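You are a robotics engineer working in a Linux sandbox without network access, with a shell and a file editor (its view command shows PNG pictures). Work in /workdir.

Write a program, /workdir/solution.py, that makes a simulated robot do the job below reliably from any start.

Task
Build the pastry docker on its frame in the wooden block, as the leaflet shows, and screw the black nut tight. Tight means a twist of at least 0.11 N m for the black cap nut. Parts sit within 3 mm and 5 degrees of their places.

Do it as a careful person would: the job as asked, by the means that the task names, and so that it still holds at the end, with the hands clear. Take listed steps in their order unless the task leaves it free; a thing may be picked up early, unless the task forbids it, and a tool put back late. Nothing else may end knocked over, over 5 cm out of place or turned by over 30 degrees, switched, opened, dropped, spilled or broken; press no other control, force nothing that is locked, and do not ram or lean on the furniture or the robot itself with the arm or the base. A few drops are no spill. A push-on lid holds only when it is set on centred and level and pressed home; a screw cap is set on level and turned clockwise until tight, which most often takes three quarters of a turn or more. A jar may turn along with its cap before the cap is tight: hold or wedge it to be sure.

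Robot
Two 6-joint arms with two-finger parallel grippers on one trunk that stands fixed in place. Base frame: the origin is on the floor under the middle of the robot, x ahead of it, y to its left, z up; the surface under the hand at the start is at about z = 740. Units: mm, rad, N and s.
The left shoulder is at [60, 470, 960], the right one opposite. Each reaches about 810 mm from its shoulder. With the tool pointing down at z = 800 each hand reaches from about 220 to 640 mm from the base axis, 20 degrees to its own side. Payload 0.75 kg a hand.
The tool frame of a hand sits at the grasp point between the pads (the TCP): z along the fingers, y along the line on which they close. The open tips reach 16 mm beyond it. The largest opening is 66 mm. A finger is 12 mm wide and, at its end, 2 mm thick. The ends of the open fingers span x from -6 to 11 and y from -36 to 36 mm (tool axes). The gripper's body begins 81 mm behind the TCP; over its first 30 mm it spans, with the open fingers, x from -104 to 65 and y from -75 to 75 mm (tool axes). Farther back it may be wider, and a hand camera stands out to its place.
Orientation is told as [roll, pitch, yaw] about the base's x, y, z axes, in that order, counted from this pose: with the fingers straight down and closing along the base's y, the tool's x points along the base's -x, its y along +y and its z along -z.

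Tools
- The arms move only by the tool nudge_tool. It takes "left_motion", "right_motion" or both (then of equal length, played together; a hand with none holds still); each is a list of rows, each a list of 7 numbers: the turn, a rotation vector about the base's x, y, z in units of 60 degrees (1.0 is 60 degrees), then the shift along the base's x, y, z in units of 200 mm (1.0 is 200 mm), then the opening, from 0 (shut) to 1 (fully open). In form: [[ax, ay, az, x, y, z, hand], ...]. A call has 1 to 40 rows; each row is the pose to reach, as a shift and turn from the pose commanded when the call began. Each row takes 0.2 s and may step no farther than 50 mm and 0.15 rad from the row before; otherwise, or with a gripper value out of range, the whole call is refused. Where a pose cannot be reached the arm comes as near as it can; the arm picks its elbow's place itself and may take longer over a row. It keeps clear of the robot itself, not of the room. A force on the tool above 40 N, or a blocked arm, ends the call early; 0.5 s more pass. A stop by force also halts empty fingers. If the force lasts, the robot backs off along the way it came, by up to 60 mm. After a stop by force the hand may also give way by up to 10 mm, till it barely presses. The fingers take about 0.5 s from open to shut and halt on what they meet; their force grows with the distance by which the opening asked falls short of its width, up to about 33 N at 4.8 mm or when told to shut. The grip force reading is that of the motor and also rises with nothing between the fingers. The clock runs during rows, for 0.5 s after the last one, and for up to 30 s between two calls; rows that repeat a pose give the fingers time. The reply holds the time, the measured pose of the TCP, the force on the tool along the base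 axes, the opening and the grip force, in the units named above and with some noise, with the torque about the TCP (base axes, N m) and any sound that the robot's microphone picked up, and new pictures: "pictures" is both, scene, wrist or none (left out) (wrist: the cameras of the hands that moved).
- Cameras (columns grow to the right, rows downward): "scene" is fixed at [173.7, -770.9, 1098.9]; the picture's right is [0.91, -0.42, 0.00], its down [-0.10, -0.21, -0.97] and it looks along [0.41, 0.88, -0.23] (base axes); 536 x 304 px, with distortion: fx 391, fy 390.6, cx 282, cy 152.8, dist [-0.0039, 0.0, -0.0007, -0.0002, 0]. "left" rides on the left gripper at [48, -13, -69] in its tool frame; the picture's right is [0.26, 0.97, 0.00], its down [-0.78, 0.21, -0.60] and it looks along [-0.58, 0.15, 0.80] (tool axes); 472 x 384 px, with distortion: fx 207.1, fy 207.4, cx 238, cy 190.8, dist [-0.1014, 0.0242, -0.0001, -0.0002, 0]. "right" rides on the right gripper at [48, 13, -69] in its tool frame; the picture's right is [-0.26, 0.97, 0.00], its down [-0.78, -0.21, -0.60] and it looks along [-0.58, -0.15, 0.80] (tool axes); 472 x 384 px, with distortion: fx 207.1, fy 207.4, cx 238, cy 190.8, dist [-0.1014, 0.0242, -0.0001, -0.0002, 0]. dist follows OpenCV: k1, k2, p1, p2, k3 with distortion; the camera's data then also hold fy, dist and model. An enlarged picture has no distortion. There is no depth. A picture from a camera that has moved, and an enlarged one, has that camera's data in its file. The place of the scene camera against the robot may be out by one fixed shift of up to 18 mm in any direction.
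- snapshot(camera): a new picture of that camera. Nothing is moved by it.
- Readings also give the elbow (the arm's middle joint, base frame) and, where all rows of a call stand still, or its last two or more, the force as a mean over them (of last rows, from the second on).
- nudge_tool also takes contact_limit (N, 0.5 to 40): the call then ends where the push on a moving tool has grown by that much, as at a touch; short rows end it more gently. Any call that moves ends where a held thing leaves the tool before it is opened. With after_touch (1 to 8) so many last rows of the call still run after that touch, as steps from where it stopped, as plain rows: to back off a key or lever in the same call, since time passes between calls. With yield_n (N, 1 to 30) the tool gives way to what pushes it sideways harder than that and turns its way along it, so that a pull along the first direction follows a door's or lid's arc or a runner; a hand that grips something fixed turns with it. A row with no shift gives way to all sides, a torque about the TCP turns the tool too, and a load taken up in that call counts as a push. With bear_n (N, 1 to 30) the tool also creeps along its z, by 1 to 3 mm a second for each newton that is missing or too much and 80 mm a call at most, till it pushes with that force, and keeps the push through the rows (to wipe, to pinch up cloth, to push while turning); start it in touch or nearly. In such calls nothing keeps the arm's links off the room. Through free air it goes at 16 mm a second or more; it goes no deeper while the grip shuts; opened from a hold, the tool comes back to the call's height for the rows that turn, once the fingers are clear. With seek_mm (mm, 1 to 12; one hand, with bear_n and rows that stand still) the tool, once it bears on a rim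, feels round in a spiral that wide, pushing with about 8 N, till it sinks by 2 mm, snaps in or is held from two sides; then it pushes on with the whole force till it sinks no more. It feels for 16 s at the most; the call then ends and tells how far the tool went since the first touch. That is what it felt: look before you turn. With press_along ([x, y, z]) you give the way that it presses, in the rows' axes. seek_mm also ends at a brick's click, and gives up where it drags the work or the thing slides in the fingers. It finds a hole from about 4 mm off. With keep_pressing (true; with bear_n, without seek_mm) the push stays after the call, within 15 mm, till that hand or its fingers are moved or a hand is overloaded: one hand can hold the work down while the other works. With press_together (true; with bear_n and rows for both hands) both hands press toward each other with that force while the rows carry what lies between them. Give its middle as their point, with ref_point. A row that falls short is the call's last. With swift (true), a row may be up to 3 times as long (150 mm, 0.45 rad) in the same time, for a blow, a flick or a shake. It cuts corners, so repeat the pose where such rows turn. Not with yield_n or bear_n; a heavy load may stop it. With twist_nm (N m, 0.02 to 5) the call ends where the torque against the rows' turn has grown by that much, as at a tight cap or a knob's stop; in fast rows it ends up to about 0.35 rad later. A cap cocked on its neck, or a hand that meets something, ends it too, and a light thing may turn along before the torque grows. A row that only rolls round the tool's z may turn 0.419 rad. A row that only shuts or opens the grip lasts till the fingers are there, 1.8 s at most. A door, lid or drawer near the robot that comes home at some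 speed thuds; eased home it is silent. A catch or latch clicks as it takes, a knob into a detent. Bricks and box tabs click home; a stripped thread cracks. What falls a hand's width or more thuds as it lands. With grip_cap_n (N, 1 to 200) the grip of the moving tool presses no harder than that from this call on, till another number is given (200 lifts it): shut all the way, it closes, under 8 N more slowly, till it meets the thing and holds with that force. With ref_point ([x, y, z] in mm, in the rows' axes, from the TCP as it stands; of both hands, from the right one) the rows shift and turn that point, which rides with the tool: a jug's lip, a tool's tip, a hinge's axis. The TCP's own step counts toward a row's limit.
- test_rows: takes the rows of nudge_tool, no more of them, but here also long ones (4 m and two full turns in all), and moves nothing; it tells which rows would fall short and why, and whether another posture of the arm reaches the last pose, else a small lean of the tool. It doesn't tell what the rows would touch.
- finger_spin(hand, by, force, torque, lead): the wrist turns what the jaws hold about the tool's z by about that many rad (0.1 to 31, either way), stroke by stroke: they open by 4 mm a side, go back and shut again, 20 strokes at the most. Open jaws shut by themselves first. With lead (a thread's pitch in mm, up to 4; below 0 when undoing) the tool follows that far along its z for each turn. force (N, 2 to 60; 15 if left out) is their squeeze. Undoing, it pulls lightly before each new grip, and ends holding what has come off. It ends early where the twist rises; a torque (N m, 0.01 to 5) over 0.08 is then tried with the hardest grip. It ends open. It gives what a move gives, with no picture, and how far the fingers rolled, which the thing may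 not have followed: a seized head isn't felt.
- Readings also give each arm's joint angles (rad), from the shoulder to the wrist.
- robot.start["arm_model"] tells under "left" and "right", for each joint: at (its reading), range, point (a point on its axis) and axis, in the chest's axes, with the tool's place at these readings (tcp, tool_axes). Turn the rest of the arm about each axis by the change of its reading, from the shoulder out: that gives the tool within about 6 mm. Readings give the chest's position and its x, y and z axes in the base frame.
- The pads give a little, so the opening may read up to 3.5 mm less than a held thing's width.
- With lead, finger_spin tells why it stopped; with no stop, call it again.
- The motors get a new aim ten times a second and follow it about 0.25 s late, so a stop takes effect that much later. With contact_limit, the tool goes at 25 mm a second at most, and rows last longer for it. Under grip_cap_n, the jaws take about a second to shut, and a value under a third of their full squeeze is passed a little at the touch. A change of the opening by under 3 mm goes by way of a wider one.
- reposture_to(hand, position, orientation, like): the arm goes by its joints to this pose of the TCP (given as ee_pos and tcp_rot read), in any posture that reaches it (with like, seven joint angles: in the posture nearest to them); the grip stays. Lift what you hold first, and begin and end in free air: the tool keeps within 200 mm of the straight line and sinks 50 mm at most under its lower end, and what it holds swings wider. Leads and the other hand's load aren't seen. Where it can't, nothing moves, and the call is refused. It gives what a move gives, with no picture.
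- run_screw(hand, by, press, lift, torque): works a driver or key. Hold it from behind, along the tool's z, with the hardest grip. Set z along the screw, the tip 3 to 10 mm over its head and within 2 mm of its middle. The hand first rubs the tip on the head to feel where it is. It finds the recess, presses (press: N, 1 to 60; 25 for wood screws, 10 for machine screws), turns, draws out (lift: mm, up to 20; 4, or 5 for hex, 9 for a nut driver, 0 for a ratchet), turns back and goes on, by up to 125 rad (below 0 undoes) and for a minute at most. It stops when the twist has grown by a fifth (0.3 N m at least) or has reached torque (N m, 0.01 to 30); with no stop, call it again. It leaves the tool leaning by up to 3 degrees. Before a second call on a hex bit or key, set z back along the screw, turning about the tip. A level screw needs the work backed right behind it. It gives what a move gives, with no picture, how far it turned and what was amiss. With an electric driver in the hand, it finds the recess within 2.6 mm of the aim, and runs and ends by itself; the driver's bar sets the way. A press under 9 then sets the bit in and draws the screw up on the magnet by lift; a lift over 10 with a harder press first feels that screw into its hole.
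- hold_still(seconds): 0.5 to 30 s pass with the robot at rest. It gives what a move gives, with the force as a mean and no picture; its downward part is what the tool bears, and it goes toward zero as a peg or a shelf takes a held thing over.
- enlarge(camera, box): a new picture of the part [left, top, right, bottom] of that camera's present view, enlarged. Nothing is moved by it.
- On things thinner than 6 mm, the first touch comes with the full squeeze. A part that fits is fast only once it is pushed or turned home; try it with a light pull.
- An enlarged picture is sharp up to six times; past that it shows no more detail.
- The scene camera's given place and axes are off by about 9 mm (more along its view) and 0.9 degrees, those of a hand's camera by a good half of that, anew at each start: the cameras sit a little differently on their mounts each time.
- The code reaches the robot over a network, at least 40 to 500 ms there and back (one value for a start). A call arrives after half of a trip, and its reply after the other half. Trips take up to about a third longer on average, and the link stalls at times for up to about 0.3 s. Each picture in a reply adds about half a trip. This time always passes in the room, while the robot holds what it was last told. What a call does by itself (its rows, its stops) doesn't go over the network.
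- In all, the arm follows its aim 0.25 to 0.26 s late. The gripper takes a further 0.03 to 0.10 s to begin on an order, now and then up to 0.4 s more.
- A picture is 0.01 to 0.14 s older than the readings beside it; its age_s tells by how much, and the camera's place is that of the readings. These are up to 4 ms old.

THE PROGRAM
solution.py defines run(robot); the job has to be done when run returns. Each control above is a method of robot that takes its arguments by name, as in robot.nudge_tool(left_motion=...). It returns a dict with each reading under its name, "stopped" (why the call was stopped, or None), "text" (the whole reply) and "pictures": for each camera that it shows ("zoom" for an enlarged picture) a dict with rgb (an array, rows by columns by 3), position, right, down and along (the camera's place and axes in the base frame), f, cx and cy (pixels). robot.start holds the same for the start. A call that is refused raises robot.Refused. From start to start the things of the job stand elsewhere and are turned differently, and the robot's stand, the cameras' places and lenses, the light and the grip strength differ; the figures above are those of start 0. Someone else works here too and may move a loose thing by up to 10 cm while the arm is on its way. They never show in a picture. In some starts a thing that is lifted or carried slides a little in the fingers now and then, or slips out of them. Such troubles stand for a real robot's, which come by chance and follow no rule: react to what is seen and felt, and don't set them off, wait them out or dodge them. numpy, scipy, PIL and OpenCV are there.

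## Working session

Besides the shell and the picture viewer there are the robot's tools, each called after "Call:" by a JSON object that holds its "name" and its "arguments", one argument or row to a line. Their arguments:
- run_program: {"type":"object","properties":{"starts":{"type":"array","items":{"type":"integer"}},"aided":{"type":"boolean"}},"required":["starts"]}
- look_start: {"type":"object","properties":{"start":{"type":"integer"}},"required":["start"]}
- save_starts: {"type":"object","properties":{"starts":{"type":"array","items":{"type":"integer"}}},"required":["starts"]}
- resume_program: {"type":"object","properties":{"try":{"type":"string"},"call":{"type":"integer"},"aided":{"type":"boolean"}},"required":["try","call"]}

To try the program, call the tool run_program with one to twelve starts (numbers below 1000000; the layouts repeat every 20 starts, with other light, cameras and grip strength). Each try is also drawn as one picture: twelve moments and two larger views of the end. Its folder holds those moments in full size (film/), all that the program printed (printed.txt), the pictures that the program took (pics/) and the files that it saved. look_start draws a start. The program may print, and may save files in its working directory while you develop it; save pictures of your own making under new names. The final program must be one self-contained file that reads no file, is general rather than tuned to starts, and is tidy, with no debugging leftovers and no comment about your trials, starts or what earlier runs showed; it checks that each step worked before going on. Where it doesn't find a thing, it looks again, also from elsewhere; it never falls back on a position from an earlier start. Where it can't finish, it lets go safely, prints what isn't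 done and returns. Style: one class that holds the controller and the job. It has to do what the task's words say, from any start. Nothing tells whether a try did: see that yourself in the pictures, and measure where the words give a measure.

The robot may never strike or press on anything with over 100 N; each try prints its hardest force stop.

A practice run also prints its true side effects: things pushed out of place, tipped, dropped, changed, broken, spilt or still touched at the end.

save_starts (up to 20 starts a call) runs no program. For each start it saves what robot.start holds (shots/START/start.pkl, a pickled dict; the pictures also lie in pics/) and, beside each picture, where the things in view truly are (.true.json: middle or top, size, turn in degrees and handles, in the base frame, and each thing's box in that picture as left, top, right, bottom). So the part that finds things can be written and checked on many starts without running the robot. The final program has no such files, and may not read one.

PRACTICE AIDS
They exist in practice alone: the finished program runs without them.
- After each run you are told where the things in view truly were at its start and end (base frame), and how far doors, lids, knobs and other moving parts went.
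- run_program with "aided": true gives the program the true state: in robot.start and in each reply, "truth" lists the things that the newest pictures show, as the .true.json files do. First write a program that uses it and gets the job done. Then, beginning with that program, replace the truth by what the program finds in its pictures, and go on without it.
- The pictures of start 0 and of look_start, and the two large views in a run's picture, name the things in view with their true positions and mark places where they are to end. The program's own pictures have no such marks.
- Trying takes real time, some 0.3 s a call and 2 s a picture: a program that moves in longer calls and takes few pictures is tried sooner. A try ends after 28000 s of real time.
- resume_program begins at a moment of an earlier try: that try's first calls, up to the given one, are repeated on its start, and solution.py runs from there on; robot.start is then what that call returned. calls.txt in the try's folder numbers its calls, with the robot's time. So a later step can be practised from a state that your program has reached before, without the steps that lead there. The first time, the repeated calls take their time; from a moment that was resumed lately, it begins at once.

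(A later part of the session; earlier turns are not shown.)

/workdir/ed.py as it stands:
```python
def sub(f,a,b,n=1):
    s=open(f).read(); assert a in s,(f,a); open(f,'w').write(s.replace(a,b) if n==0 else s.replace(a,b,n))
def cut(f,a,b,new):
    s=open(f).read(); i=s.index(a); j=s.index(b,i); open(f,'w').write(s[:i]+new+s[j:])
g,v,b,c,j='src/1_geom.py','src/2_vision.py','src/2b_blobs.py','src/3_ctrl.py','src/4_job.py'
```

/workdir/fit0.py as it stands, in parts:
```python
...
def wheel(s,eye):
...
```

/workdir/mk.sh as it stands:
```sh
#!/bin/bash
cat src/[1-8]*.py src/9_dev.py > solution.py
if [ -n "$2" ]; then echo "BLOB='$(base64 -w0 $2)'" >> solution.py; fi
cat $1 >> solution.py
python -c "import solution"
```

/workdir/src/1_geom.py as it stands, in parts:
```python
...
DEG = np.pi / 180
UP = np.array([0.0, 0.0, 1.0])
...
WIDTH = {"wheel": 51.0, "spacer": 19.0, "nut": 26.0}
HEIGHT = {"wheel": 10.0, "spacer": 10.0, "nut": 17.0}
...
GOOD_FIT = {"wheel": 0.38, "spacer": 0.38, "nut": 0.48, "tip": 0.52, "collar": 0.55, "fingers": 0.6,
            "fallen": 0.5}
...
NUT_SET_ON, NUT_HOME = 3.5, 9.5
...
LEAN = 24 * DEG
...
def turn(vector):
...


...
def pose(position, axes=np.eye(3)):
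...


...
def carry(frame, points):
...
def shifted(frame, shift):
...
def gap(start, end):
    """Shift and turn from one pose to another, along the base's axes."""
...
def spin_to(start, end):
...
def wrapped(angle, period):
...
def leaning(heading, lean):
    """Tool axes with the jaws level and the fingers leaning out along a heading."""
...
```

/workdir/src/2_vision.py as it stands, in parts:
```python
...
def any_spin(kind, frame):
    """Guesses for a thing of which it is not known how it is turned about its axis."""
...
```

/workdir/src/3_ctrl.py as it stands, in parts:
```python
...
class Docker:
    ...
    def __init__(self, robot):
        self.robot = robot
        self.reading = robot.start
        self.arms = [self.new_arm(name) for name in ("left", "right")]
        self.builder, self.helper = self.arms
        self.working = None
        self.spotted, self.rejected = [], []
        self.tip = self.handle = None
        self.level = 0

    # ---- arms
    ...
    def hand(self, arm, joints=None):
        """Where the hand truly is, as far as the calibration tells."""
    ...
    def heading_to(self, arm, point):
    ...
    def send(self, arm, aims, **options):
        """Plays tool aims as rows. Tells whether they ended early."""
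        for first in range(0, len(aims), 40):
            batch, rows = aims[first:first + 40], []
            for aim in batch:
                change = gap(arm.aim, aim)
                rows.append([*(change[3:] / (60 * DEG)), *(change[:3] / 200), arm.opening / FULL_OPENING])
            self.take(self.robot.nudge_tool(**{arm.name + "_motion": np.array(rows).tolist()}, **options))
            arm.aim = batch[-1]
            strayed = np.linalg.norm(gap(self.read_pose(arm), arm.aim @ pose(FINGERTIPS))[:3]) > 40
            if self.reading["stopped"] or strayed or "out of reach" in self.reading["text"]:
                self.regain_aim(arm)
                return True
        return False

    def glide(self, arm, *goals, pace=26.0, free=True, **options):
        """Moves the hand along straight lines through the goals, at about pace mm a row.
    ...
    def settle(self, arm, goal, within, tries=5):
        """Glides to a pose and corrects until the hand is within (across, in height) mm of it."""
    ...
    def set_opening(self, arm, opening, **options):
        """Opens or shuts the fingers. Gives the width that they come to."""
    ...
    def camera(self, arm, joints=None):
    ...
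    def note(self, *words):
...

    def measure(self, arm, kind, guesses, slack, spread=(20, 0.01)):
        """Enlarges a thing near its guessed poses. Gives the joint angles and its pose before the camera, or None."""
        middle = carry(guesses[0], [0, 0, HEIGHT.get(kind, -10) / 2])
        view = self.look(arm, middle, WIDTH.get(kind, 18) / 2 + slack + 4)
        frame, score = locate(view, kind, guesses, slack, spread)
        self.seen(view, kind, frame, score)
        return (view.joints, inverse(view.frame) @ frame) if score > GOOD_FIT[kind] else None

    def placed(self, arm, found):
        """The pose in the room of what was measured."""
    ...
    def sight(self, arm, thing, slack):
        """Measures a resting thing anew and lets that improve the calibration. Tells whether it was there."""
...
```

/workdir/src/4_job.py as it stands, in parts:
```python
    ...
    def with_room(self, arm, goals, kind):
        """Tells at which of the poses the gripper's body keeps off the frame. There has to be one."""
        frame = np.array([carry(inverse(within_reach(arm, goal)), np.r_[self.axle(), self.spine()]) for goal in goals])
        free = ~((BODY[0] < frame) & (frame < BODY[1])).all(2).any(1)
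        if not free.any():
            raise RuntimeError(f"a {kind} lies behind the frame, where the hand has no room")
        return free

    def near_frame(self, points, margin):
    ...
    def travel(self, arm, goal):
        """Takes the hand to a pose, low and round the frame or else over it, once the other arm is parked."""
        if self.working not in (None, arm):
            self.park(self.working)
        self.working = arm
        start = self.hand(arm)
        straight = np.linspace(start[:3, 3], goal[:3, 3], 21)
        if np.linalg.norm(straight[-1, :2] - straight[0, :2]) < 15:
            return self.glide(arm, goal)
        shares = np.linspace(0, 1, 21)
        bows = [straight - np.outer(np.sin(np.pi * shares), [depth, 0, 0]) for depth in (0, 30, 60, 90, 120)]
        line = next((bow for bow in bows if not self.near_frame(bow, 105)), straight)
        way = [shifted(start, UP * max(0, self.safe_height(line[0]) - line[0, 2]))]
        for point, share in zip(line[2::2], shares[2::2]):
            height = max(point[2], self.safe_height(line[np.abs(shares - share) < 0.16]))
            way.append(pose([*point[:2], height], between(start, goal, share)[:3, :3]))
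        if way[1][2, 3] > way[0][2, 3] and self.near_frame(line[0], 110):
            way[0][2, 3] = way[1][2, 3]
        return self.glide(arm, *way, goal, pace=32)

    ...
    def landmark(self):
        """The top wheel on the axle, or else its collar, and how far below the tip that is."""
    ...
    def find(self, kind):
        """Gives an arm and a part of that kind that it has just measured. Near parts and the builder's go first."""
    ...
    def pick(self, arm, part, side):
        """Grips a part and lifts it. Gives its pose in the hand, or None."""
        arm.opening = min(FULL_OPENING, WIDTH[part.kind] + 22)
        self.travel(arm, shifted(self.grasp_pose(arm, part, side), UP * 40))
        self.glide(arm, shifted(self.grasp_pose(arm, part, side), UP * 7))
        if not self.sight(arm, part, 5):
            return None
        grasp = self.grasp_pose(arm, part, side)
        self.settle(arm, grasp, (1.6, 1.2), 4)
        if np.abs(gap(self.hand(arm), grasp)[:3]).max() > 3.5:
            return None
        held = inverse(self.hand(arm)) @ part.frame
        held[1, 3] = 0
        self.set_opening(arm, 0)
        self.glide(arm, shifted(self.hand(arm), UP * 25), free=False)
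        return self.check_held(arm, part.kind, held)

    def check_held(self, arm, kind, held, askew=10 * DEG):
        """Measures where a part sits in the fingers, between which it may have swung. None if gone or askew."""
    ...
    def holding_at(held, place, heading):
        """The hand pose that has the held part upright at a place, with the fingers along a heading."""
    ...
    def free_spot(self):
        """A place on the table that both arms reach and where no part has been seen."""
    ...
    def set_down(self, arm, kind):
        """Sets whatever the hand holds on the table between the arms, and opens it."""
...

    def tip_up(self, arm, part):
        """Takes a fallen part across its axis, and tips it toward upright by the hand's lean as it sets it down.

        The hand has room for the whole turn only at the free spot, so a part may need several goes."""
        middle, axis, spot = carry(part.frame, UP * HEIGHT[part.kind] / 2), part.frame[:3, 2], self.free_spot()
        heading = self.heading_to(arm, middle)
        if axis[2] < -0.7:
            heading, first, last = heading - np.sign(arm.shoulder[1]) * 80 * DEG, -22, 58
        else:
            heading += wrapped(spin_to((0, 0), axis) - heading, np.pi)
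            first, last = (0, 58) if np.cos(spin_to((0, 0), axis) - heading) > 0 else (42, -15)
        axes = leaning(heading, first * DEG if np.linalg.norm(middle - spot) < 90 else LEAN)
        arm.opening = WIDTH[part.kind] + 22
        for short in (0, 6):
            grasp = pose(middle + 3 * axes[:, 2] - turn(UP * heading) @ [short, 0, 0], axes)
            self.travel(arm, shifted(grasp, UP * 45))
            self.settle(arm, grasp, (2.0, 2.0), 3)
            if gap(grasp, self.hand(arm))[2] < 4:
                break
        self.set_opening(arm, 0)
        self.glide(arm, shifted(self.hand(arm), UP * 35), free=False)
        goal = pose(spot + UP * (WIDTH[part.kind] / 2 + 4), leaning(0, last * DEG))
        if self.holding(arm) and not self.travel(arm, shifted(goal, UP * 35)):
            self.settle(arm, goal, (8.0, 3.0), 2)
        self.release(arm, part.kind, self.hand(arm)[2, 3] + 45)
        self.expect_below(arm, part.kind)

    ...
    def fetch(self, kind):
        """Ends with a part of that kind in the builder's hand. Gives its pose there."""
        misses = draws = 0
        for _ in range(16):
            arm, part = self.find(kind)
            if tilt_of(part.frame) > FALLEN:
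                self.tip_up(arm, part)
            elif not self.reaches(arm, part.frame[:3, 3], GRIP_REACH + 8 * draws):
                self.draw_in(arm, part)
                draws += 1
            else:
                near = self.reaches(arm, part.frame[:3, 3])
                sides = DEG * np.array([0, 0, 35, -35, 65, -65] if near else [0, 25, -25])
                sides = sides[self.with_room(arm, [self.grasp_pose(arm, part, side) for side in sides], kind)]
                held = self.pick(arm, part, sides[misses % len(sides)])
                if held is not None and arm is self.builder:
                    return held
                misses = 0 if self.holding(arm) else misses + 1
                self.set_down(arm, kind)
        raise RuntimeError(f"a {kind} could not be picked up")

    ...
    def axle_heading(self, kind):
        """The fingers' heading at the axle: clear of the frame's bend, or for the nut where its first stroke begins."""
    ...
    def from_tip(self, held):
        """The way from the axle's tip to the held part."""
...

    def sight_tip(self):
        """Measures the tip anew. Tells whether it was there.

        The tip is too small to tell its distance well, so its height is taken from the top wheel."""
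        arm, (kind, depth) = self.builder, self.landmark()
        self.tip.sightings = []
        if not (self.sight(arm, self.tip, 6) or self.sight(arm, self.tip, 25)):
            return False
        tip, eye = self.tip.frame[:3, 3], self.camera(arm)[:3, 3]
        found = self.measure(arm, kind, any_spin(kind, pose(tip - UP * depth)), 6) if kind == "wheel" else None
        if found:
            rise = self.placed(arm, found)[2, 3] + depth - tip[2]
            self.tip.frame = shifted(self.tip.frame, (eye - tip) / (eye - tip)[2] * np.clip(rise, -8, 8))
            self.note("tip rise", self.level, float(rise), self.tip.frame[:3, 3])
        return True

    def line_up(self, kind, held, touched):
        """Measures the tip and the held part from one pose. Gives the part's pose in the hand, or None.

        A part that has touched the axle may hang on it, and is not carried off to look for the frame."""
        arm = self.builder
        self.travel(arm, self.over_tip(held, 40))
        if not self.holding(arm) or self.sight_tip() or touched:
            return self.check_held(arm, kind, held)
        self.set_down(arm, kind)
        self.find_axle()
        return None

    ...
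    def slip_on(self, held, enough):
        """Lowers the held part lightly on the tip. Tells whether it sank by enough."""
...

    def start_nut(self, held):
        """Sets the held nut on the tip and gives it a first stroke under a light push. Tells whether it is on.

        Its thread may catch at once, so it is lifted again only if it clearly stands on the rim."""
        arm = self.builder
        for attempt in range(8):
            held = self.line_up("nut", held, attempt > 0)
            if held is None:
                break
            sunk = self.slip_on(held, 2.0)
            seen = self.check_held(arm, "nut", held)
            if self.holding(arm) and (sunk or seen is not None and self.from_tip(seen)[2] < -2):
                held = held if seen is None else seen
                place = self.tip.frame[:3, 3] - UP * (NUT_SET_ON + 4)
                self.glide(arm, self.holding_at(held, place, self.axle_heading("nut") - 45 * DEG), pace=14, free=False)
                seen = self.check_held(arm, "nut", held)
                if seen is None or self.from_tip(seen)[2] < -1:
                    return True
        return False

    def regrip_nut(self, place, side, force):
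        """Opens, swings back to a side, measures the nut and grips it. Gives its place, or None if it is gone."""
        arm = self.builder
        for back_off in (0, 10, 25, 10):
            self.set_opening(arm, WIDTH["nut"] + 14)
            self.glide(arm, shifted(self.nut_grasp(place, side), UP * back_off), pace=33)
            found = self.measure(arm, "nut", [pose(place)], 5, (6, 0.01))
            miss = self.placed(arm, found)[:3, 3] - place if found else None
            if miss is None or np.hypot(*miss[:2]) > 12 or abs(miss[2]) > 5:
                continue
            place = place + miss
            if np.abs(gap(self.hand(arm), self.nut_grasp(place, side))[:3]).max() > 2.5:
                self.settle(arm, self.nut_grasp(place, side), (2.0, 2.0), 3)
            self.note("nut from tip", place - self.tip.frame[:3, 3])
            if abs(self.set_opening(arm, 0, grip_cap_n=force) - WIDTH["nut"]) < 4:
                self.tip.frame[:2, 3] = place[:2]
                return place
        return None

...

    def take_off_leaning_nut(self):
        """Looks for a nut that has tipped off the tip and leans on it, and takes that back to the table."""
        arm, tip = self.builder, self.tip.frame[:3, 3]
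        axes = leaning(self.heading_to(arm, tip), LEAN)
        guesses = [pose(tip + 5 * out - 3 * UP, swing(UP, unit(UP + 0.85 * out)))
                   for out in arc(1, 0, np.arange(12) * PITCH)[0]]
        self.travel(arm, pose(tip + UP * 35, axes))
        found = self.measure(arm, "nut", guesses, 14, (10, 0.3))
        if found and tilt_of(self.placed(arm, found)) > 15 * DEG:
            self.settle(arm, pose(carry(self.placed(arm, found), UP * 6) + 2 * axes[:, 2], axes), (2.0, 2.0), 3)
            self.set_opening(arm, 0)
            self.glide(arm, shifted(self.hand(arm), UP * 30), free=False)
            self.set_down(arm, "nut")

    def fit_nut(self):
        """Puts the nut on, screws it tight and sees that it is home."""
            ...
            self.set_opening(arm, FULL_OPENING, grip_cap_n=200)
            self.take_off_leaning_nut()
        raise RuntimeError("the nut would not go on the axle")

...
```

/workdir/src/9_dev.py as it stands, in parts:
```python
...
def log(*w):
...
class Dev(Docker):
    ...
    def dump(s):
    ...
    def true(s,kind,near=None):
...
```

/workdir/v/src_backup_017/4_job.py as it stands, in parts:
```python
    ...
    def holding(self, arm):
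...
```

```bash
cd /workdir; python - <<'E'
from ed import *
cut(j,"    def take_off_leaning_nut(self):","    def fit_nut(self):","")
sub(j,'''            self.take_off_leaning_nut()
''','')
cut(j,"    def sight_tip(self):","    def line_up(",'''    def sight_tip(self):
        """Measures the tip anew. Tells whether it was there.

        The tip is too small to tell its distance well, so its height is taken from the top wheel."""
        arm, (kind, depth) = self.builder, self.landmark()
        self.tip.sightings, height = [], self.tip.frame[2, 3]
        if not (self.sight(arm, self.tip, 6) or self.sight(arm, self.tip, 25)):
            return False
        if kind == "wheel":
            tip, eye = self.tip.frame[:3, 3], self.camera(arm)[:3, 3]
            found = self.measure(arm, kind, any_spin(kind, pose(tip - UP * depth)), 6)
            if found and abs(self.placed(arm, found)[2, 3] + depth - height) < 8:
                height = self.placed(arm, found)[2, 3] + depth
            self.note("tip rise", self.level, float(height - tip[2]), bool(found))
            self.tip.frame = shifted(self.tip.frame, (eye - tip) * (height - tip[2]) / (eye - tip)[2])
        return True

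''')
cut(j,"    def start_nut(self, held):","    def regrip_nut(",'''    def nut_is_on(self, held):
        """Whether the held nut, measured anew, has sunk over the tip and is centred on it."""
        seen = self.check_held(self.builder, "nut", held, 20 * DEG)
        way = self.from_tip(held if seen is None else seen)
        return way[2] < -1.8 and np.hypot(*way[:2]) < 5

    def start_nut(self, held):
        """Sets the held nut on the tip and gives it a first stroke under a light push. Tells whether it is on.

        Its thread may catch at once, so a stroke is turned back before the nut is lifted again."""
        arm = self.builder
        for attempt in range(8):
            held = self.line_up("nut", held, attempt > 0)
            if held is None:
                break
            if self.slip_on(held, 2.0) or self.nut_is_on(held):
                place, heading = self.tip.frame[:3, 3] - UP * (NUT_SET_ON + 4), self.axle_heading("nut")
                self.glide(arm, self.holding_at(held, place, heading - 45 * DEG), pace=14, free=False)
                if self.holding(arm) and self.nut_is_on(held):
                    return True
                self.glide(arm, self.holding_at(held, place + UP * 4, heading + 15 * DEG), pace=14, free=False)
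        return False

''')
cut(j,"    def tip_up(self, arm, part):","        self.set_opening(arm, 0)\n        self.glide(arm, shifted(self.hand(arm), UP * 35)",'''    def tip_up(self, arm, part):
        """Takes a fallen part across its axis, and tips it toward upright by the hand's lean as it sets it down.

        The hand has room for the whole turn only at the free spot, so a part may need several goes."""
        middle, axis, spot = carry(part.frame, UP * HEIGHT[part.kind] / 2), part.frame[:3, 2], self.free_spot()
        heading, at_spot = self.heading_to(arm, middle), np.linalg.norm(middle - spot) < 90
        if axis[2] < -0.7:
            heading, first, last = heading - at_spot * np.sign(arm.shoulder[1]) * 80 * DEG, -22, 58
        else:
            heading += wrapped(spin_to((0, 0), axis) - heading, np.pi)
            first, last = (0, 58) if np.cos(spin_to((0, 0), axis) - heading) > 0 else (42, -15)
        axes = leaning(heading, first * DEG if at_spot else LEAN)
        self.with_room(arm, [pose(middle, axes)], part.kind)
        arm.opening = WIDTH[part.kind] + 22
        for short in (0, 6):
            grasp = pose(middle + 3 * axes[:, 2] - turn(UP * heading) @ [short, 0, 0], axes)
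            self.travel(arm, shifted(grasp, UP * 45))
            if self.settle(arm, grasp, (2.0, 2.0), 3) or np.abs(gap(self.hand(arm), grasp)[:3]).max() < 5:
                break
        else:
            return self.set_down(arm, part.kind)
''')
sub(j,'''        """Tells at which of the poses the gripper's body keeps off the frame. There has to be one."""
''','''        """Tells at which of the poses the gripper keeps off the frame. There has to be one."""
''')
sub(j,'''        if not free.any():
            raise RuntimeError(f"a {kind} lies behind the frame, where the hand has no room")
''','''        if not free.any() or self.near_frame(goals[0][:3, 3], 20):
            raise RuntimeError(f"a {kind} lies under or behind the frame, where the hand has no room")
''')
sub(j,'''            arm, part = self.find(kind)
            if tilt_of''','''            if self.knocks > 3:
                raise RuntimeError(f"something keeps blocking the way to a {kind}")
            arm, part = self.find(kind)
            if tilt_of''')
sub(c,'''        self.level = 0
''','''        self.level = self.knocks = 0
''')
sub(c,'''            arm.aim = batch[-1]
''','''            arm.aim = batch[-1]
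            self.knocks += any(word in str(self.reading["stopped"]) for word in ("force on the tool", "blocked"))
''')
sub(c,'''            self.glide(arm, goal)
            miss = gap''','''            if self.glide(arm, goal):
                break
            miss = gap''')
E
sed -n '/def tip_up/,/def draw_in/p' src/4_job.py | tail -14; cat x11.py; for n in 70 1 2 7 13 15; do awk '/EMPTY/{exit} 1' runs/032_start$n/log.txt | grep -c 'tip rise'; done;  for n in 70 1 2 7 13 15; do awk '/EMPTY/{exit} 1' runs/032_start$n/log.txt | grep -B2 'tip rise' | grep -o 'score.*' | cut -c7- | tr '\n' ' '; echo; done
```

```text
            self.travel(arm, shifted(grasp, UP * 45))
            if self.settle(arm, grasp, (2.0, 2.0), 3) or np.abs(gap(self.hand(arm), grasp)[:3]).max() < 5:
                break
        else:
            return self.set_down(arm, part.kind)
        self.set_opening(arm, 0)
        self.glide(arm, shifted(self.hand(arm), UP * 35), free=False)
        goal = pose(spot + UP * (WIDTH[part.kind] / 2 + 4), leaning(0, last * DEG))
        if self.holding(arm) and not self.travel(arm, shifted(goal, UP * 35)):
            self.settle(arm, goal, (8.0, 3.0), 2)
        self.release(arm, part.kind, self.hand(arm)[2, 3] + 45)
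        self.expect_below(arm, part.kind)

    def draw_in(self, arm, part):
class Clumsy(Dev):
    drops=0; careful=False
    def tip_up(s,arm,part):
        s.careful=True; s.note('TIP UP',part.kind,part.frame[:3,3],part.frame[:3,2]); super().tip_up(arm,part); s.careful=False
    def send(s,arm,aims,**o):
        kind=ORDER[min(s.level,7)]
        if s.careful or not s.holding(arm) or len(aims)<12 or len(aims)>38 or o or s.drops>=6 or np.linalg.norm(gap(aims[0],aims[-1])[:2])<60 or s.rng.random()>dict(wheel=.2,spacer=.4,nut=.7)[kind] or (s.drops>=4 and kind!='nut'):
            return super().send(arm,aims,**o)
        s.drops+=1; k=int(s.rng.integers(5,len(aims))); tilt=kind!='wheel' and s.rng.random()<.6 and aims[k][2,3]<880
        aims=list(aims[:k+1])
        if tilt: aims+=[aims[-1]@pose(0,turn([0,-.12*i,0])) for i in range(1,5)]; aims=[a if i<=k else shifted(a,UP*8*(i-k)) for i,a in enumerate(aims)]
        rows=[[*(gap(arm.aim,a)[3:]/(60*DEG)),*(gap(arm.aim,a)[:3]/200),0.] for a in aims]
        for r in rows[-3+2*tilt:]: r[-1]=min(1.,(WIDTH[kind]+10)/66)
        s.take(s.robot.nudge_tool(**{arm.name+'_motion':np.array(rows[:40]).tolist()})); s.regain_aim(arm); s.set_opening(arm,0)
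        s.note('DROP',kind,'tilted' if tilt else '',s.hand(arm)[:3,3]); return True
def run(robot):
    d=Clumsy(robot); d.rng=np.random.default_rng(int(abs(robot.start['left_ee_pos'][0])*10)+int(robot.start['pictures']['left']['rgb'].sum())%1000)
    try: d.run()
    finally: d.dump()
6
6
6
6
6
6
0.7 0.65 0.64 0.54 0.69 0.61 
0.58 0.53 0.66 0.55 0.64 0.51 
0.65 0.62 0.7 0.63 0.67 0.58 
0.68 0.54 0.64 0.56 0.66 0.54 
0.71 0.64 0.7 0.63 0.68 0.57 
0.55 0.41 0.53 0.49 0.6 0.54 
```

```bash
cd /workdir; python - <<'E'
from ed import *
cut(j,"            if self.settle(arm, grasp, (2.0, 2.0), 3) or np.abs","        self.set_opening(arm, 0)\n        self.glide(arm, shifted(self.hand(arm), UP * 35)",'''            self.settle(arm, grasp, (2.0, 2.0), 3)
            miss = np.abs(gap(self.hand(arm), grasp)[:3]).max()
            if miss < 4:
                break
        if miss > 12:
            return self.set_down(arm, part.kind)
''')
sub(j,'''            if self.slip_on(held, 2.0) or self.nut_is_on(held):
''','''            if (self.slip_on(held, 2.0) or self.nut_is_on(held)) and self.holding(arm):
''')
E
cat > x14.py <<'E'
class Doubt(Dev):
    doubts=0
    def nut_is_on(s,held):
        r=super().nut_is_on(held); s.note('IS ON',bool(r)); s.true('frame')
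        if r and s.doubts<2 and abs(wrapped(spin_to((0,0),s.hand(s.builder)[:3,2])-s.axle_heading('nut'),2*np.pi))>.4:
            s.doubts+=1; s.note('DOUBT'); return False
        return r
    def line_up(s,kind,held,touched):
        r=super().line_up(kind,held,touched)
        if kind=='nut': s.note('LINED'); s.true('frame')
        return r
def run(robot):
    d=Doubt(robot)
    try: d.run()
    finally: d.dump()
E
./mk.sh x14.py
```

```text
(no output)
```

Call:
{"name": "run_program", "arguments": {
  "starts": [70,5,6,9,11,12],
  "aided": true
}}

```text
start 70: the program ran to its end; ended at 1068 s after 552 calls; force stops 0; side effects: none; picture: runs/033_start70/film.png
truly, at the start (base frame, mm): spiked wheel middle [507.0, 209.0, 754.0], turned -97.0 degrees; red spacer middle [632.0, -197.0, 754.0], turned -92.0 degrees; spiked wheel middle [517.0, -202.0, 754.0], turned -80.0 degrees; red spacer middle [618.0, 191.0, 754.0], turned -97.0 degrees; spiked wheel middle [623.0, 278.0, 754.0], turned -77.0 degrees; red spacer middle [508.0, -290.0, 754.0], turned -92.0 degrees; spiked wheel middle [618.0, -286.0, 754.0], turned -85.0 degrees; black cap nut middle [520.0, 296.0, 757.0], turned -97.0 degrees; docker frame middle [536.0, -13.0, 817.0], turned -90.0 degrees; wooden assembly block middle [536.0, 0.0, 783.0], turned -90.0 degrees; yellow cutting board middle [569.0, 242.0, 744.0], turned -97.0 degrees
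truly, at the end (base frame, mm): spiked wheel middle [542.0, 63.0, 789.0], turned -122.0 degrees; red spacer middle [542.0, 63.0, 839.0], turned -91.0 degrees; spiked wheel middle [542.0, 63.0, 829.0], turned -91.0 degrees; red spacer middle [543.0, 63.0, 799.0], turned -133.0 degrees; spiked wheel middle [542.0, 63.0, 809.0], turned -121.0 degrees; red spacer middle [542.0, 63.0, 819.0], turned -61.0 degrees; spiked wheel middle [542.0, 63.0, 849.0], turned -151.0 degrees; black cap nut middle [542.0, 63.0, 864.0], turned -101.0 degrees; yellow cutting board middle [569.0, 242.0, 744.0], turned -97.0 degrees; yellow cutting board middle [568.0, -242.0, 744.0], turned -93.0 degrees; docker frame middle [539.0, -15.0, 817.0], turned -93.0 degrees
The nut bears a twist of 0.24 N m.
The docker is built and its nut is tight.

start 5: the program ran to its end; ended at 974 s after 501 calls; force stops 0; side effects: none; picture: runs/033_start5/film.png
truly, at the start (base frame, mm): spiked wheel middle [511.0, 197.0, 754.0], turned -89.0 degrees; red spacer middle [625.0, -182.0, 754.0], turned -85.0 degrees; spiked wheel middle [511.0, -202.0, 754.0], turned -73.0 degrees; red spacer middle [624.0, 195.0, 754.0], turned -89.0 degrees; spiked wheel middle [617.0, 282.0, 754.0], turned -69.0 degrees; red spacer middle [513.0, -290.0, 754.0], turned -85.0 degrees; spiked wheel middle [622.0, -273.0, 754.0], turned -78.0 degrees; black cap nut middle [512.0, 285.0, 757.0], turned -89.0 degrees; docker frame middle [536.0, -13.0, 817.0], turned -90.0 degrees; yellow cutting board middle [569.0, -237.0, 744.0], turned -85.0 degrees; wooden assembly block middle [536.0, 0.0, 783.0], turned -90.0 degrees; yellow cutting board middle [568.0, 238.0, 744.0], turned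 -89.0 degrees
truly, at the end (base frame, mm): spiked wheel middle [542.0, 63.0, 789.0], turned -122.0 degrees; red spacer middle [543.0, 63.0, 839.0], turned -60.0 degrees; spiked wheel middle [543.0, 63.0, 829.0], turned -90.0 degrees; red spacer middle [542.0, 63.0, 799.0], turned -124.0 degrees; spiked wheel middle [542.0, 63.0, 809.0], turned -120.0 degrees; red spacer middle [543.0, 63.0, 819.0], turned -54.0 degrees; spiked wheel middle [544.0, 63.0, 849.0], turned -30.0 degrees; black cap nut middle [544.0, 63.0, 864.0], turned -97.0 degrees; yellow cutting board middle [568.0, -237.0, 744.0], turned -85.0 degrees; yellow cutting board middle [568.0, 237.0, 744.0], turned -89.0 degrees; docker frame middle [539.0, -15.0, 817.0], turned -93.0 degrees; wooden assembly block middle [539.0, -2.0, 783.0], turned -92.0 degrees
The nut bears a twist of 0.22 N m.
The docker is built and its nut is tight.

start 6: the program ran to its end; ended at 976 s after 476 calls; force stops 0; side effects: none; picture: runs/033_start6/film.png
truly, at the start (base frame, mm): spiked wheel middle [509.0, 213.0, 754.0], turned -89.0 degrees; red spacer middle [626.0, -200.0, 754.0], turned -90.0 degrees; spiked wheel middle [511.0, -210.0, 754.0], turned -78.0 degrees; red spacer middle [622.0, 211.0, 754.0], turned -89.0 degrees; spiked wheel middle [615.0, 298.0, 754.0], turned -69.0 degrees; red spacer middle [506.0, -298.0, 754.0], turned -90.0 degrees; spiked wheel middle [616.0, -290.0, 754.0], turned -83.0 degrees; black cap nut middle [510.0, 301.0, 757.0], turned -89.0 degrees; docker frame middle [536.0, -13.0, 817.0], turned -90.0 degrees; wooden assembly block middle [536.0, 0.0, 783.0], turned -90.0 degrees; yellow cutting board middle [566.0, -250.0, 744.0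], turned -90.0 degrees; yellow cutting board middle [566.0, 255.0, 744.0], turned -89.0 degrees
truly, at the end (base frame, mm): spiked wheel middle [534.0, 65.0, 789.0], turned -120.0 degrees; spiked wheel middle [536.0, 66.0, 829.0], turned -60.0 degrees; spiked wheel middle [536.0, 66.0, 809.0], turned -121.0 degrees; red spacer middle [536.0, 66.0, 819.0], turned -55.0 degrees; spiked wheel middle [536.0, 66.0, 849.0], turned -30.0 degrees; black cap nut middle [536.0, 66.0, 864.0], turned -73.0 degrees; yellow cutting board middle [566.0, -250.0, 744.0], turned -90.0 degrees; yellow cutting board middle [563.0, 248.0, 744.0], turned -89.0 degrees; docker frame middle [535.0, -13.0, 817.0], turned -90.0 degrees; wooden assembly block middle [535.0, 0.0, 783.0], turned -89.0 degrees
The nut bears a twist of 0.21 N m.
The docker is built and its nut is tight.

start 9: the program ran to its end; ended at 828 s after 441 calls; force stops 0; side effects: none; picture: runs/033_start9/film.png
truly, at the start (base frame, mm): spiked wheel middle [509.0, 210.0, 754.0], turned -95.0 degrees; red spacer middle [633.0, -199.0, 754.0], turned -94.0 degrees; spiked wheel middle [518.0, -201.0, 754.0], turned -82.0 degrees; red spacer middle [621.0, 194.0, 754.0], turned -95.0 degrees; spiked wheel middle [624.0, 282.0, 754.0], turned -75.0 degrees; red spacer middle [507.0, -288.0, 754.0], turned -94.0 degrees; spiked wheel middle [617.0, -288.0, 754.0], turned -87.0 degrees; black cap nut middle [520.0, 297.0, 757.0], turned -95.0 degrees; docker frame middle [536.0, -13.0, 817.0], turned -90.0 degrees; wooden assembly block middle [536.0, 0.0, 783.0], turned -90.0 degrees; yellow cutting board middle [570.0, -244.0, 744.0], turned -94.0 degrees
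truly, at the end (base frame, mm): spiked wheel middle [537.0, 65.0, 789.0], turned -121.0 degrees; spiked wheel middle [538.0, 65.0, 829.0], turned -91.0 degrees; red spacer middle [537.0, 65.0, 799.0], turned -131.0 degrees; spiked wheel middle [537.0, 65.0, 809.0], turned -121.0 degrees; red spacer middle [538.0, 65.0, 819.0], turned -64.0 degrees; spiked wheel middle [538.0, 65.0, 849.0], turned -61.0 degrees; black cap nut middle [539.0, 65.0, 864.0], turned -102.0 degrees; yellow cutting board middle [571.0, -247.0, 744.0], turned -94.0 degrees; yellow cutting board middle [570.0, 244.0, 744.0], turned -95.0 degrees; docker frame middle [536.0, -13.0, 817.0], turned -91.0 degrees; wooden assembly block middle [536.0, 0.0, 783.0], turned -91.0 degrees
The nut bears a twist of 0.26 N m.
The docker is built and its nut is tight.

start 11: the program ran to its end; ended at 793 s after 410 calls; force stops 0; side effects: docker frame tipped; picture: runs/033_start11/film.png
truly, at the start (base frame, mm): spiked wheel middle [508.0, 210.0, 754.0], turned -90.0 degrees; red spacer middle [638.0, -201.0, 754.0], turned -96.0 degrees; spiked wheel middle [522.0, -200.0, 754.0], turned -84.0 degrees; red spacer middle [621.0, 205.0, 754.0], turned -90.0 degrees; spiked wheel middle [616.0, 292.0, 754.0], turned -70.0 degrees; red spacer middle [508.0, -287.0, 754.0], turned -96.0 degrees; spiked wheel middle [619.0, -290.0, 754.0], turned -89.0 degrees; black cap nut middle [511.0, 298.0, 757.0], turned -90.0 degrees; docker frame middle [536.0, -13.0, 817.0], turned -90.0 degrees; wooden assembly block middle [536.0, 0.0, 783.0], turned -90.0 degrees; yellow cutting board middle [573.0, -245.0, 744.0], turned -96.0 degrees
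truly, at the end (base frame, mm): spiked wheel middle [591.0, 88.0, 798.0], turned 24.0 degrees; red spacer middle [724.0, 108.0, 745.0], turned -28.0 degrees; spiked wheel middle [625.0, 83.0, 754.0], turned -8.0 degrees; spiked wheel middle [603.0, 86.0, 782.0], turned -35.0 degrees; red spacer middle [619.0, 84.0, 762.0], turned -82.0 degrees; spiked wheel middle [683.0, 40.0, 745.0], turned -116.0 degrees; black cap nut middle [380.0, -1.0, 748.0], turned -131.0 degrees; yellow cutting board middle [565.0, 247.0, 744.0], turned -90.0 degrees; yellow cutting board middle [573.0, -245.0, 744.0], turned -96.0 degrees; wooden assembly block middle [537.0, 0.0, 783.0], turned -90.0 degrees
Not done: the frame's axle was not found. Still to fit: nut.

start 12: the program ran to its end; ended at 887 s after 490 calls; force stops 0; side effects: docker frame tipped; picture: runs/033_start12/film.png
truly, at the start (base frame, mm): spiked wheel middle [508.0, 210.0, 754.0], turned -90.0 degrees; red spacer middle [625.0, -179.0, 754.0], turned -88.0 degrees; spiked wheel middle [510.0, -193.0, 754.0], turned -76.0 degrees; red spacer middle [621.0, 205.0, 754.0], turned -90.0 degrees; spiked wheel middle [616.0, 292.0, 754.0], turned -70.0 degrees; red spacer middle [509.0, -281.0, 754.0], turned -88.0 degrees; spiked wheel middle [618.0, -269.0, 754.0], turned -81.0 degrees; black cap nut middle [511.0, 298.0, 757.0], turned -90.0 degrees; docker frame middle [536.0, -13.0, 817.0], turned -90.0 degrees; yellow cutting board middle [567.0, -231.0, 744.0], turned -88.0 degrees; wooden assembly block middle [536.0, 0.0, 783.0], turned -90.0 degrees
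truly, at the end (base frame, mm): spiked wheel middle [458.0, 34.0, 765.0], turned 94.0 degrees; red spacer middle [404.0, 30.0, 764.0], turned -85.0 degrees; spiked wheel middle [415.0, 31.0, 765.0], turned -89.0 degrees; red spacer middle [447.0, 33.0, 764.0], turned 94.0 degrees; spiked wheel middle [436.0, 33.0, 765.0], turned -86.0 degrees; red spacer middle [425.0, 32.0, 764.0], turned -87.0 degrees; spiked wheel middle [394.0, 29.0, 765.0], turned -85.0 degrees; black cap nut middle [356.0, 61.0, 748.0], turned -126.0 degrees; yellow cutting board middle [566.0, 249.0, 744.0], turned -90.0 degrees; yellow cutting board middle [567.0, -231.0, 744.0], turned -88.0 degrees; docker frame middle [441.0, -45.0, 758.0], turned -86.0 degrees
Not done: the frame's axle was not found. Still to fit: nut.
```

```bash
cd /workdir; for n in 70 5 6 9 11 12; do echo "== $n"; awk '/LEVEL 7/{f=1} f' runs/033_start$n/log.txt | grep 'IS ON\|DOUBT\|LINED\|from tip\|TRUE docker frame\|tip rise\|STOPPED' | awk '/nut from tip/{exit} 1' | sed 's/^\[[0-9]* [0-9]*s\] *//; s/TRUE docker frame//; s/from tip //; s/yaw.*//' | tr -s ' ' | tr '\n' ' ' | cut -c1-1300; echo; done; sed -n '/def nut_is_on/,/def regrip_nut/p' src/4_job.py >/dev/null
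```

```text
== 70
tip rise 7 -0.37 True LINED  [539.0, -14.0, 817.0] tilt 1  [-0.56 0.73 2.18] [ 0.95 -0.28 2.19] [ 0.39 -0.15 2.68] [ 3.1 -1.09 0.9 ] [-0.24 -0.79 0.7 ] [ 0.19 -0.89 0.4 ] IS ON False  [538.0, -14.0, 817.0] tilt 1  tip rise 7 -0.29 True LINED  [539.0, -14.0, 817.0] tilt 1  [0.69 0.54 3.07] [ 1.2 1.1 -3.34] [ 2.63 0.93 -3.78] IS ON True  [539.0, -14.0, 817.0] tilt 0  DOUBT tip rise 7 -0.58 True LINED  [539.0, -14.0, 817.0] tilt 0  [-1.02 -0.15 4.06] [-0.42 -0.38 1.76] [ 1.98 0.53 -3.44] [ 2.39 1.37 -3.67] IS ON True  [539.0, -14.0, 817.0] tilt 0  DOUBT tip rise 7 -0.71 True LINED  [539.0, -13.0, 817.0] tilt 0  [-0.17 -0. 4.21] [ 4.08 -0.98 0.52] [-0.58 -1.06 0.81] [-0.28 -1.04 0.67] IS ON False  [538.0, -14.0, 817.0] tilt 1  tip rise 7 -0.37 True LINED  [538.0, -14.0, 817.0] tilt 1  [-0.36 0.34 1.77] [ 1.64 0.19 -0.93] [ 3.73 0.25 -3.53] [ 3.22 1.01 -3.62] IS ON True  [539.0, -14.0, 817.0] tilt 1  

== 5
tip rise 7 -0.27 True LINED  [537.0, -14.0, 817.0] tilt 1  [-0.81 -0.33 0.8 ] [ 2.21 -0.2 -1.55] [ 0.43 1.1 -4.11] [ 0.17 1.51 -3.51] IS ON True  [537.0, -14.0, 817.0] tilt 1  DOUBT tip rise 7 0.17 True LINED  [537.0, -14.0, 817.0] tilt 0  [-2.6 2.3 0.27] [-0.74 -0.29 3.69] [ 2.96 -1.64 0.39] [ 0.5 -1.29 -0.03] [-0.08 -1.02 0.42] IS ON False  [537.0, -14.0, 817.0] tilt 0  tip rise 7 0.58 True LINED  [537.0, -14.0, 817.0] tilt 1  [ 0.76 -0.78 4.04] [0.32 0.04 1.34] [ 2.04 1.04 -3.25] [ 1.81 1.51 -3.22] IS ON True  [537.0, -14.0, 817.0] tilt 1  DOUBT tip rise 7 0.12 True LINED  [537.0, -14.0, 817.0] tilt 0  [0.76 0.78 2.85] [0.01 0.59 2.51] [ 2.98 -0.81 0.32] [ 0.58 -0.76 0.03] [ 0.02 -0.5 0.51] IS ON False  [537.0, -14.0, 817.0] tilt 1  tip rise 7 0.44 True LINED  [537.0, -14.0, 817.0] tilt 1  [0.4 1.24 2.59] [ 0.13 -0.28 4.13] [ 2.05 -0.92 0.13] [ 1.05 1.59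 -3.8 ] [ 3.68 1.17 -3.58] IS ON True  [537.0, -14.0, 817.0] tilt 0  

== 6
tip rise 7 -0.21 True LINED  [536.0, -13.0, 817.0] tilt 1  [-0.9 0.74 1.58] [0.46 0.63 3.52] [ 0.66 0.78 -3.75] [ 0.32 4.11 -1.53] IS ON False  [535.0, -13.0, 817.0] tilt 0  tip rise 7 0.07 True LINED  [535.0, -13.0, 817.0] tilt 1  [0.4 0.37 2.41] [ 1.77 0.03 -3.74] [ 2.72 -0.87 -3.83] IS ON True  [535.0, -13.0, 817.0] tilt 0  DOUBT tip rise 7 -0.17 True LINED  [535.0, -14.0, 817.0] tilt 1  [-0.29 0.82 2.56] [ 0.33 0.07 -4.01] [ 1.04 -0.12 -4.13] IS ON True  [535.0, -13.0, 817.0] tilt 1  DOUBT tip rise 7 0.16 True LINED  [535.0, -14.0, 817.0] tilt 2  [-0.46 -0.46 2.06] [ 1.6 0.02 -4.16] [ 2.36 0.83 -4.14] IS ON True  [534.0, -13.0, 817.0] tilt 1  

== 9
tip rise 7 -0.08 True LINED  [537.0, -13.0, 817.0] tilt 1  [0.39 0.23 3.94] [ 1.57 0.12 -3.2 ] [ 0.27 0.31 -3.56] IS ON True  [536.0, -13.0, 817.0] tilt 1  DOUBT tip rise 7 -0.29 True LINED  [536.0, -13.0, 817.0] tilt 1  [-0.31 -0.22 3.99] [ 0.29 -0.4 -3.56] [ 0.9 -0.3 -3.95] IS ON True  [536.0, -14.0, 817.0] tilt 1  DOUBT tip rise 7 -0.25 True LINED  [536.0, -13.0, 817.0] tilt 0  [-0.14 -0.81 4.68] [ 1.43 -0.64 -1.51] [ 1.59 -0.3 -3.71] [ 1.23 -0.1 -3.82] IS ON True  [536.0, -14.0, 817.0] tilt 0  

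== 11
tip rise 7 0.18 True LINED  [537.0, -14.0, 817.0] tilt 2  [-1.25 0.88 2.05] [-0.39 1.56 1.93] [ 0.3 -1.82 5.05] [-0.79 1.64 0.83] [-0.6 -0.37 2.4 ] [ 1.08 -0.3 -0.46] [ 2.03 -1.03 -1.59] [ 1.15 -0.67 -1.18] IS ON False  [537.0, -14.0, 817.0] tilt 2  LINED  [535.0, -14.0, 853.0] tilt 1  [12.78 4.3 21.19] [11.62 5.83 19.84] [11.67 7.86 18.19] [13.25 7.57 17.15] [13.63 10.96 13.92] [19.51 21.04 3.88] [17.13 12.15 6.28] [17.13 12.15 6.28] IS ON False  [534.0, -11.0, 860.0] tilt 20  LINED  [595.0, 8.0, 781.0] tilt 142  

== 12
tip rise 7 0.0 True LINED  [537.0, -14.0, 817.0] tilt 1  [-1.01 -0.99 2.57] [-2.3 0.78 0.89] [ 0.9 -0.79 5.4 ] [ 1.55 -0.93 4.92] [-1.05 0.36 3.61] [ 0.43 -0.01 -3.37] [ 0.74 0.74 -3.48] IS ON True  [537.0, -14.0, 817.0] tilt 1  DOUBT tip rise 7 -0.38 True LINED  [537.0, -14.0, 817.0] tilt 1  [1.27 0.92 3.91] [-0.07 0.91 2.5 ] [-0.5 -0.02 2.53] [ 0.27 -0.62 -0.76] [ 1.66 0.1 -3.27] [ 0.56 0.42 -3.71] IS ON True  [537.0, -14.0, 817.0] tilt 1  DOUBT tip rise 7 -0.34 True LINED  [537.0, -14.0, 817.0] tilt 0  [ 1.1 -0.18 3.92] [-0.45 -0.61 2.15] [ 1.34 -1.71 1.02] [ 3.82 -1.28 0.57] [ 4. -1.3 0.4] IS ON False  [538.0, -14.0, 817.0] tilt 2  LINED  [536.0, -13.0, 854.0] tilt 2  [11.33 2.24 23.72] [10.77 4.12 22.2 ] [10.54 6.51 20.37] [11.28 8.1 18.52] [11.29 8.18 18.12] [15.17 8.58 16.43] [11.66 12.5 12.89] [10.66 11.91 16.45] IS ON False  [539.0, -10.0, 855.0] tilt 13  LINED  [518.0, -24.0, 854.0] tilt 5  [12.89 12.89 6.57] [12.08 12.7 6.54] [-9.36 -6.31 2.31] [-3.76 -1.31 -7.5 ] [-3.81 1.46 -8.12] [ -6.34 -0.47 -11.88] IS ON False  [441.0, -45.0, 758.0] tilt 90  LINED  [441.0, -45.0, 758.0] tilt 90  
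```

```bash
cd /workdir; python - <<'E'
from ed import *
cut(j,"    def nut_is_on(self, held):","    def regrip_nut(",'''    def nut_is_on(self, held):
        """Whether the held nut has sunk over the tip, or else proves to have caught its thread higher up.

        That is tried by a slight lift: if the top wheel comes along, the hand goes back down."""
        arm, (kind, depth) = self.builder, self.landmark()
        seen, start = self.check_held(arm, "nut", held, 20 * DEG), self.hand(arm)
        way = self.from_tip(held if seen is None else seen)
        if not self.holding(arm) or way[2] < -2.2 and np.hypot(*way[:2]) < 5:
            return self.holding(arm)
        for lift in (6, 9, 12):
            self.glide(arm, shifted(start, UP * lift), pace=4, free=False)
            if gap(start, self.hand(arm))[2] > 6:
                break
        place = self.tip.frame[:3, 3] - UP * depth
        found = self.measure(arm, kind, any_spin(kind, pose(place + UP * 3)), 8, (6, 0.02), in_view=0.5)
        caught = found is not None and self.placed(arm, found)[2, 3] - place[2] > 2.5
        self.note("pull", gap(start, self.hand(arm))[:3], found and self.placed(arm, found)[:3, 3] - place)
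        if caught:
            self.glide(arm, start, pace=4, free=False)
        return caught

    def start_nut(self, held):
        """Sets the held nut on the tip and gives it a first stroke under a light push. Tells whether it is on."""
        arm = self.builder
        for attempt in range(8):
            held = self.line_up("nut", held, attempt > 0)
            if held is None:
                break
            if (self.slip_on(held, 2.0) or self.nut_is_on(held)) and self.holding(arm):
                place = self.tip.frame[:3, 3] - UP * (NUT_SET_ON + 4)
                self.glide(arm, self.holding_at(held, place, self.axle_heading("nut") - 45 * DEG), pace=14, free=False)
                if self.nut_is_on(held):
                    return True
        return False

''')
sub(c,"def measure(self, arm, kind, guesses, slack, spread=(20, 0.01)):","def measure(self, arm, kind, guesses, slack, spread=(20, 0.01), in_view=1.0):")
sub(c,"if score > GOOD_FIT[kind] else None","if score > in_view * GOOD_FIT[kind] else None")
E
cat > x14.py <<'E'
class Doubt(Dev):
    doubt=False; turn=0
    def from_tip(s,held):
        w=super().from_tip(held)
        return w*[1,1,0] if s.doubt else w
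    def slip_on(s,held,enough):
        r=super().slip_on(held,enough)
        if s.level==7: s.turn+=1; return r and s.turn>2
        return r
    def nut_is_on(s,held):
        s.doubt=s.turn<6; r=super().nut_is_on(held); s.doubt=False; s.note('IS ON',bool(r)); s.true('frame')
        return r
    def line_up(s,kind,held,touched):
        r=super().line_up(kind,held,touched)
        if kind=='nut': s.note('LINED'); s.true('frame')
        return r
def run(robot):
    d=Doubt(robot)
    try: d.run()
    finally: d.dump()
E
./mk.sh x14.py; cat > t31.sh <<'E'
for D in runs/$1_start*; do echo "== $D"; awk '/LEVEL 7/{f=1} f' $D/log.txt | grep 'IS ON\|pull\|seen wheel\|LINED\|from tip\|TRUE docker frame\|STOPPED' | awk '/nut from tip/{print; exit} 1' | sed 's/^\[[0-9]* [0-9]*s\] *//; s/TRUE docker frame.*, \([0-9]*\).0\]/z\1/; s/^from tip //; s/yaw.*//; s/seen wheel.*score/W/' | tr -s ' ' | tr '\n' ' ' | cut -c1-1100; echo; done
E
```

```text
(no output)
```

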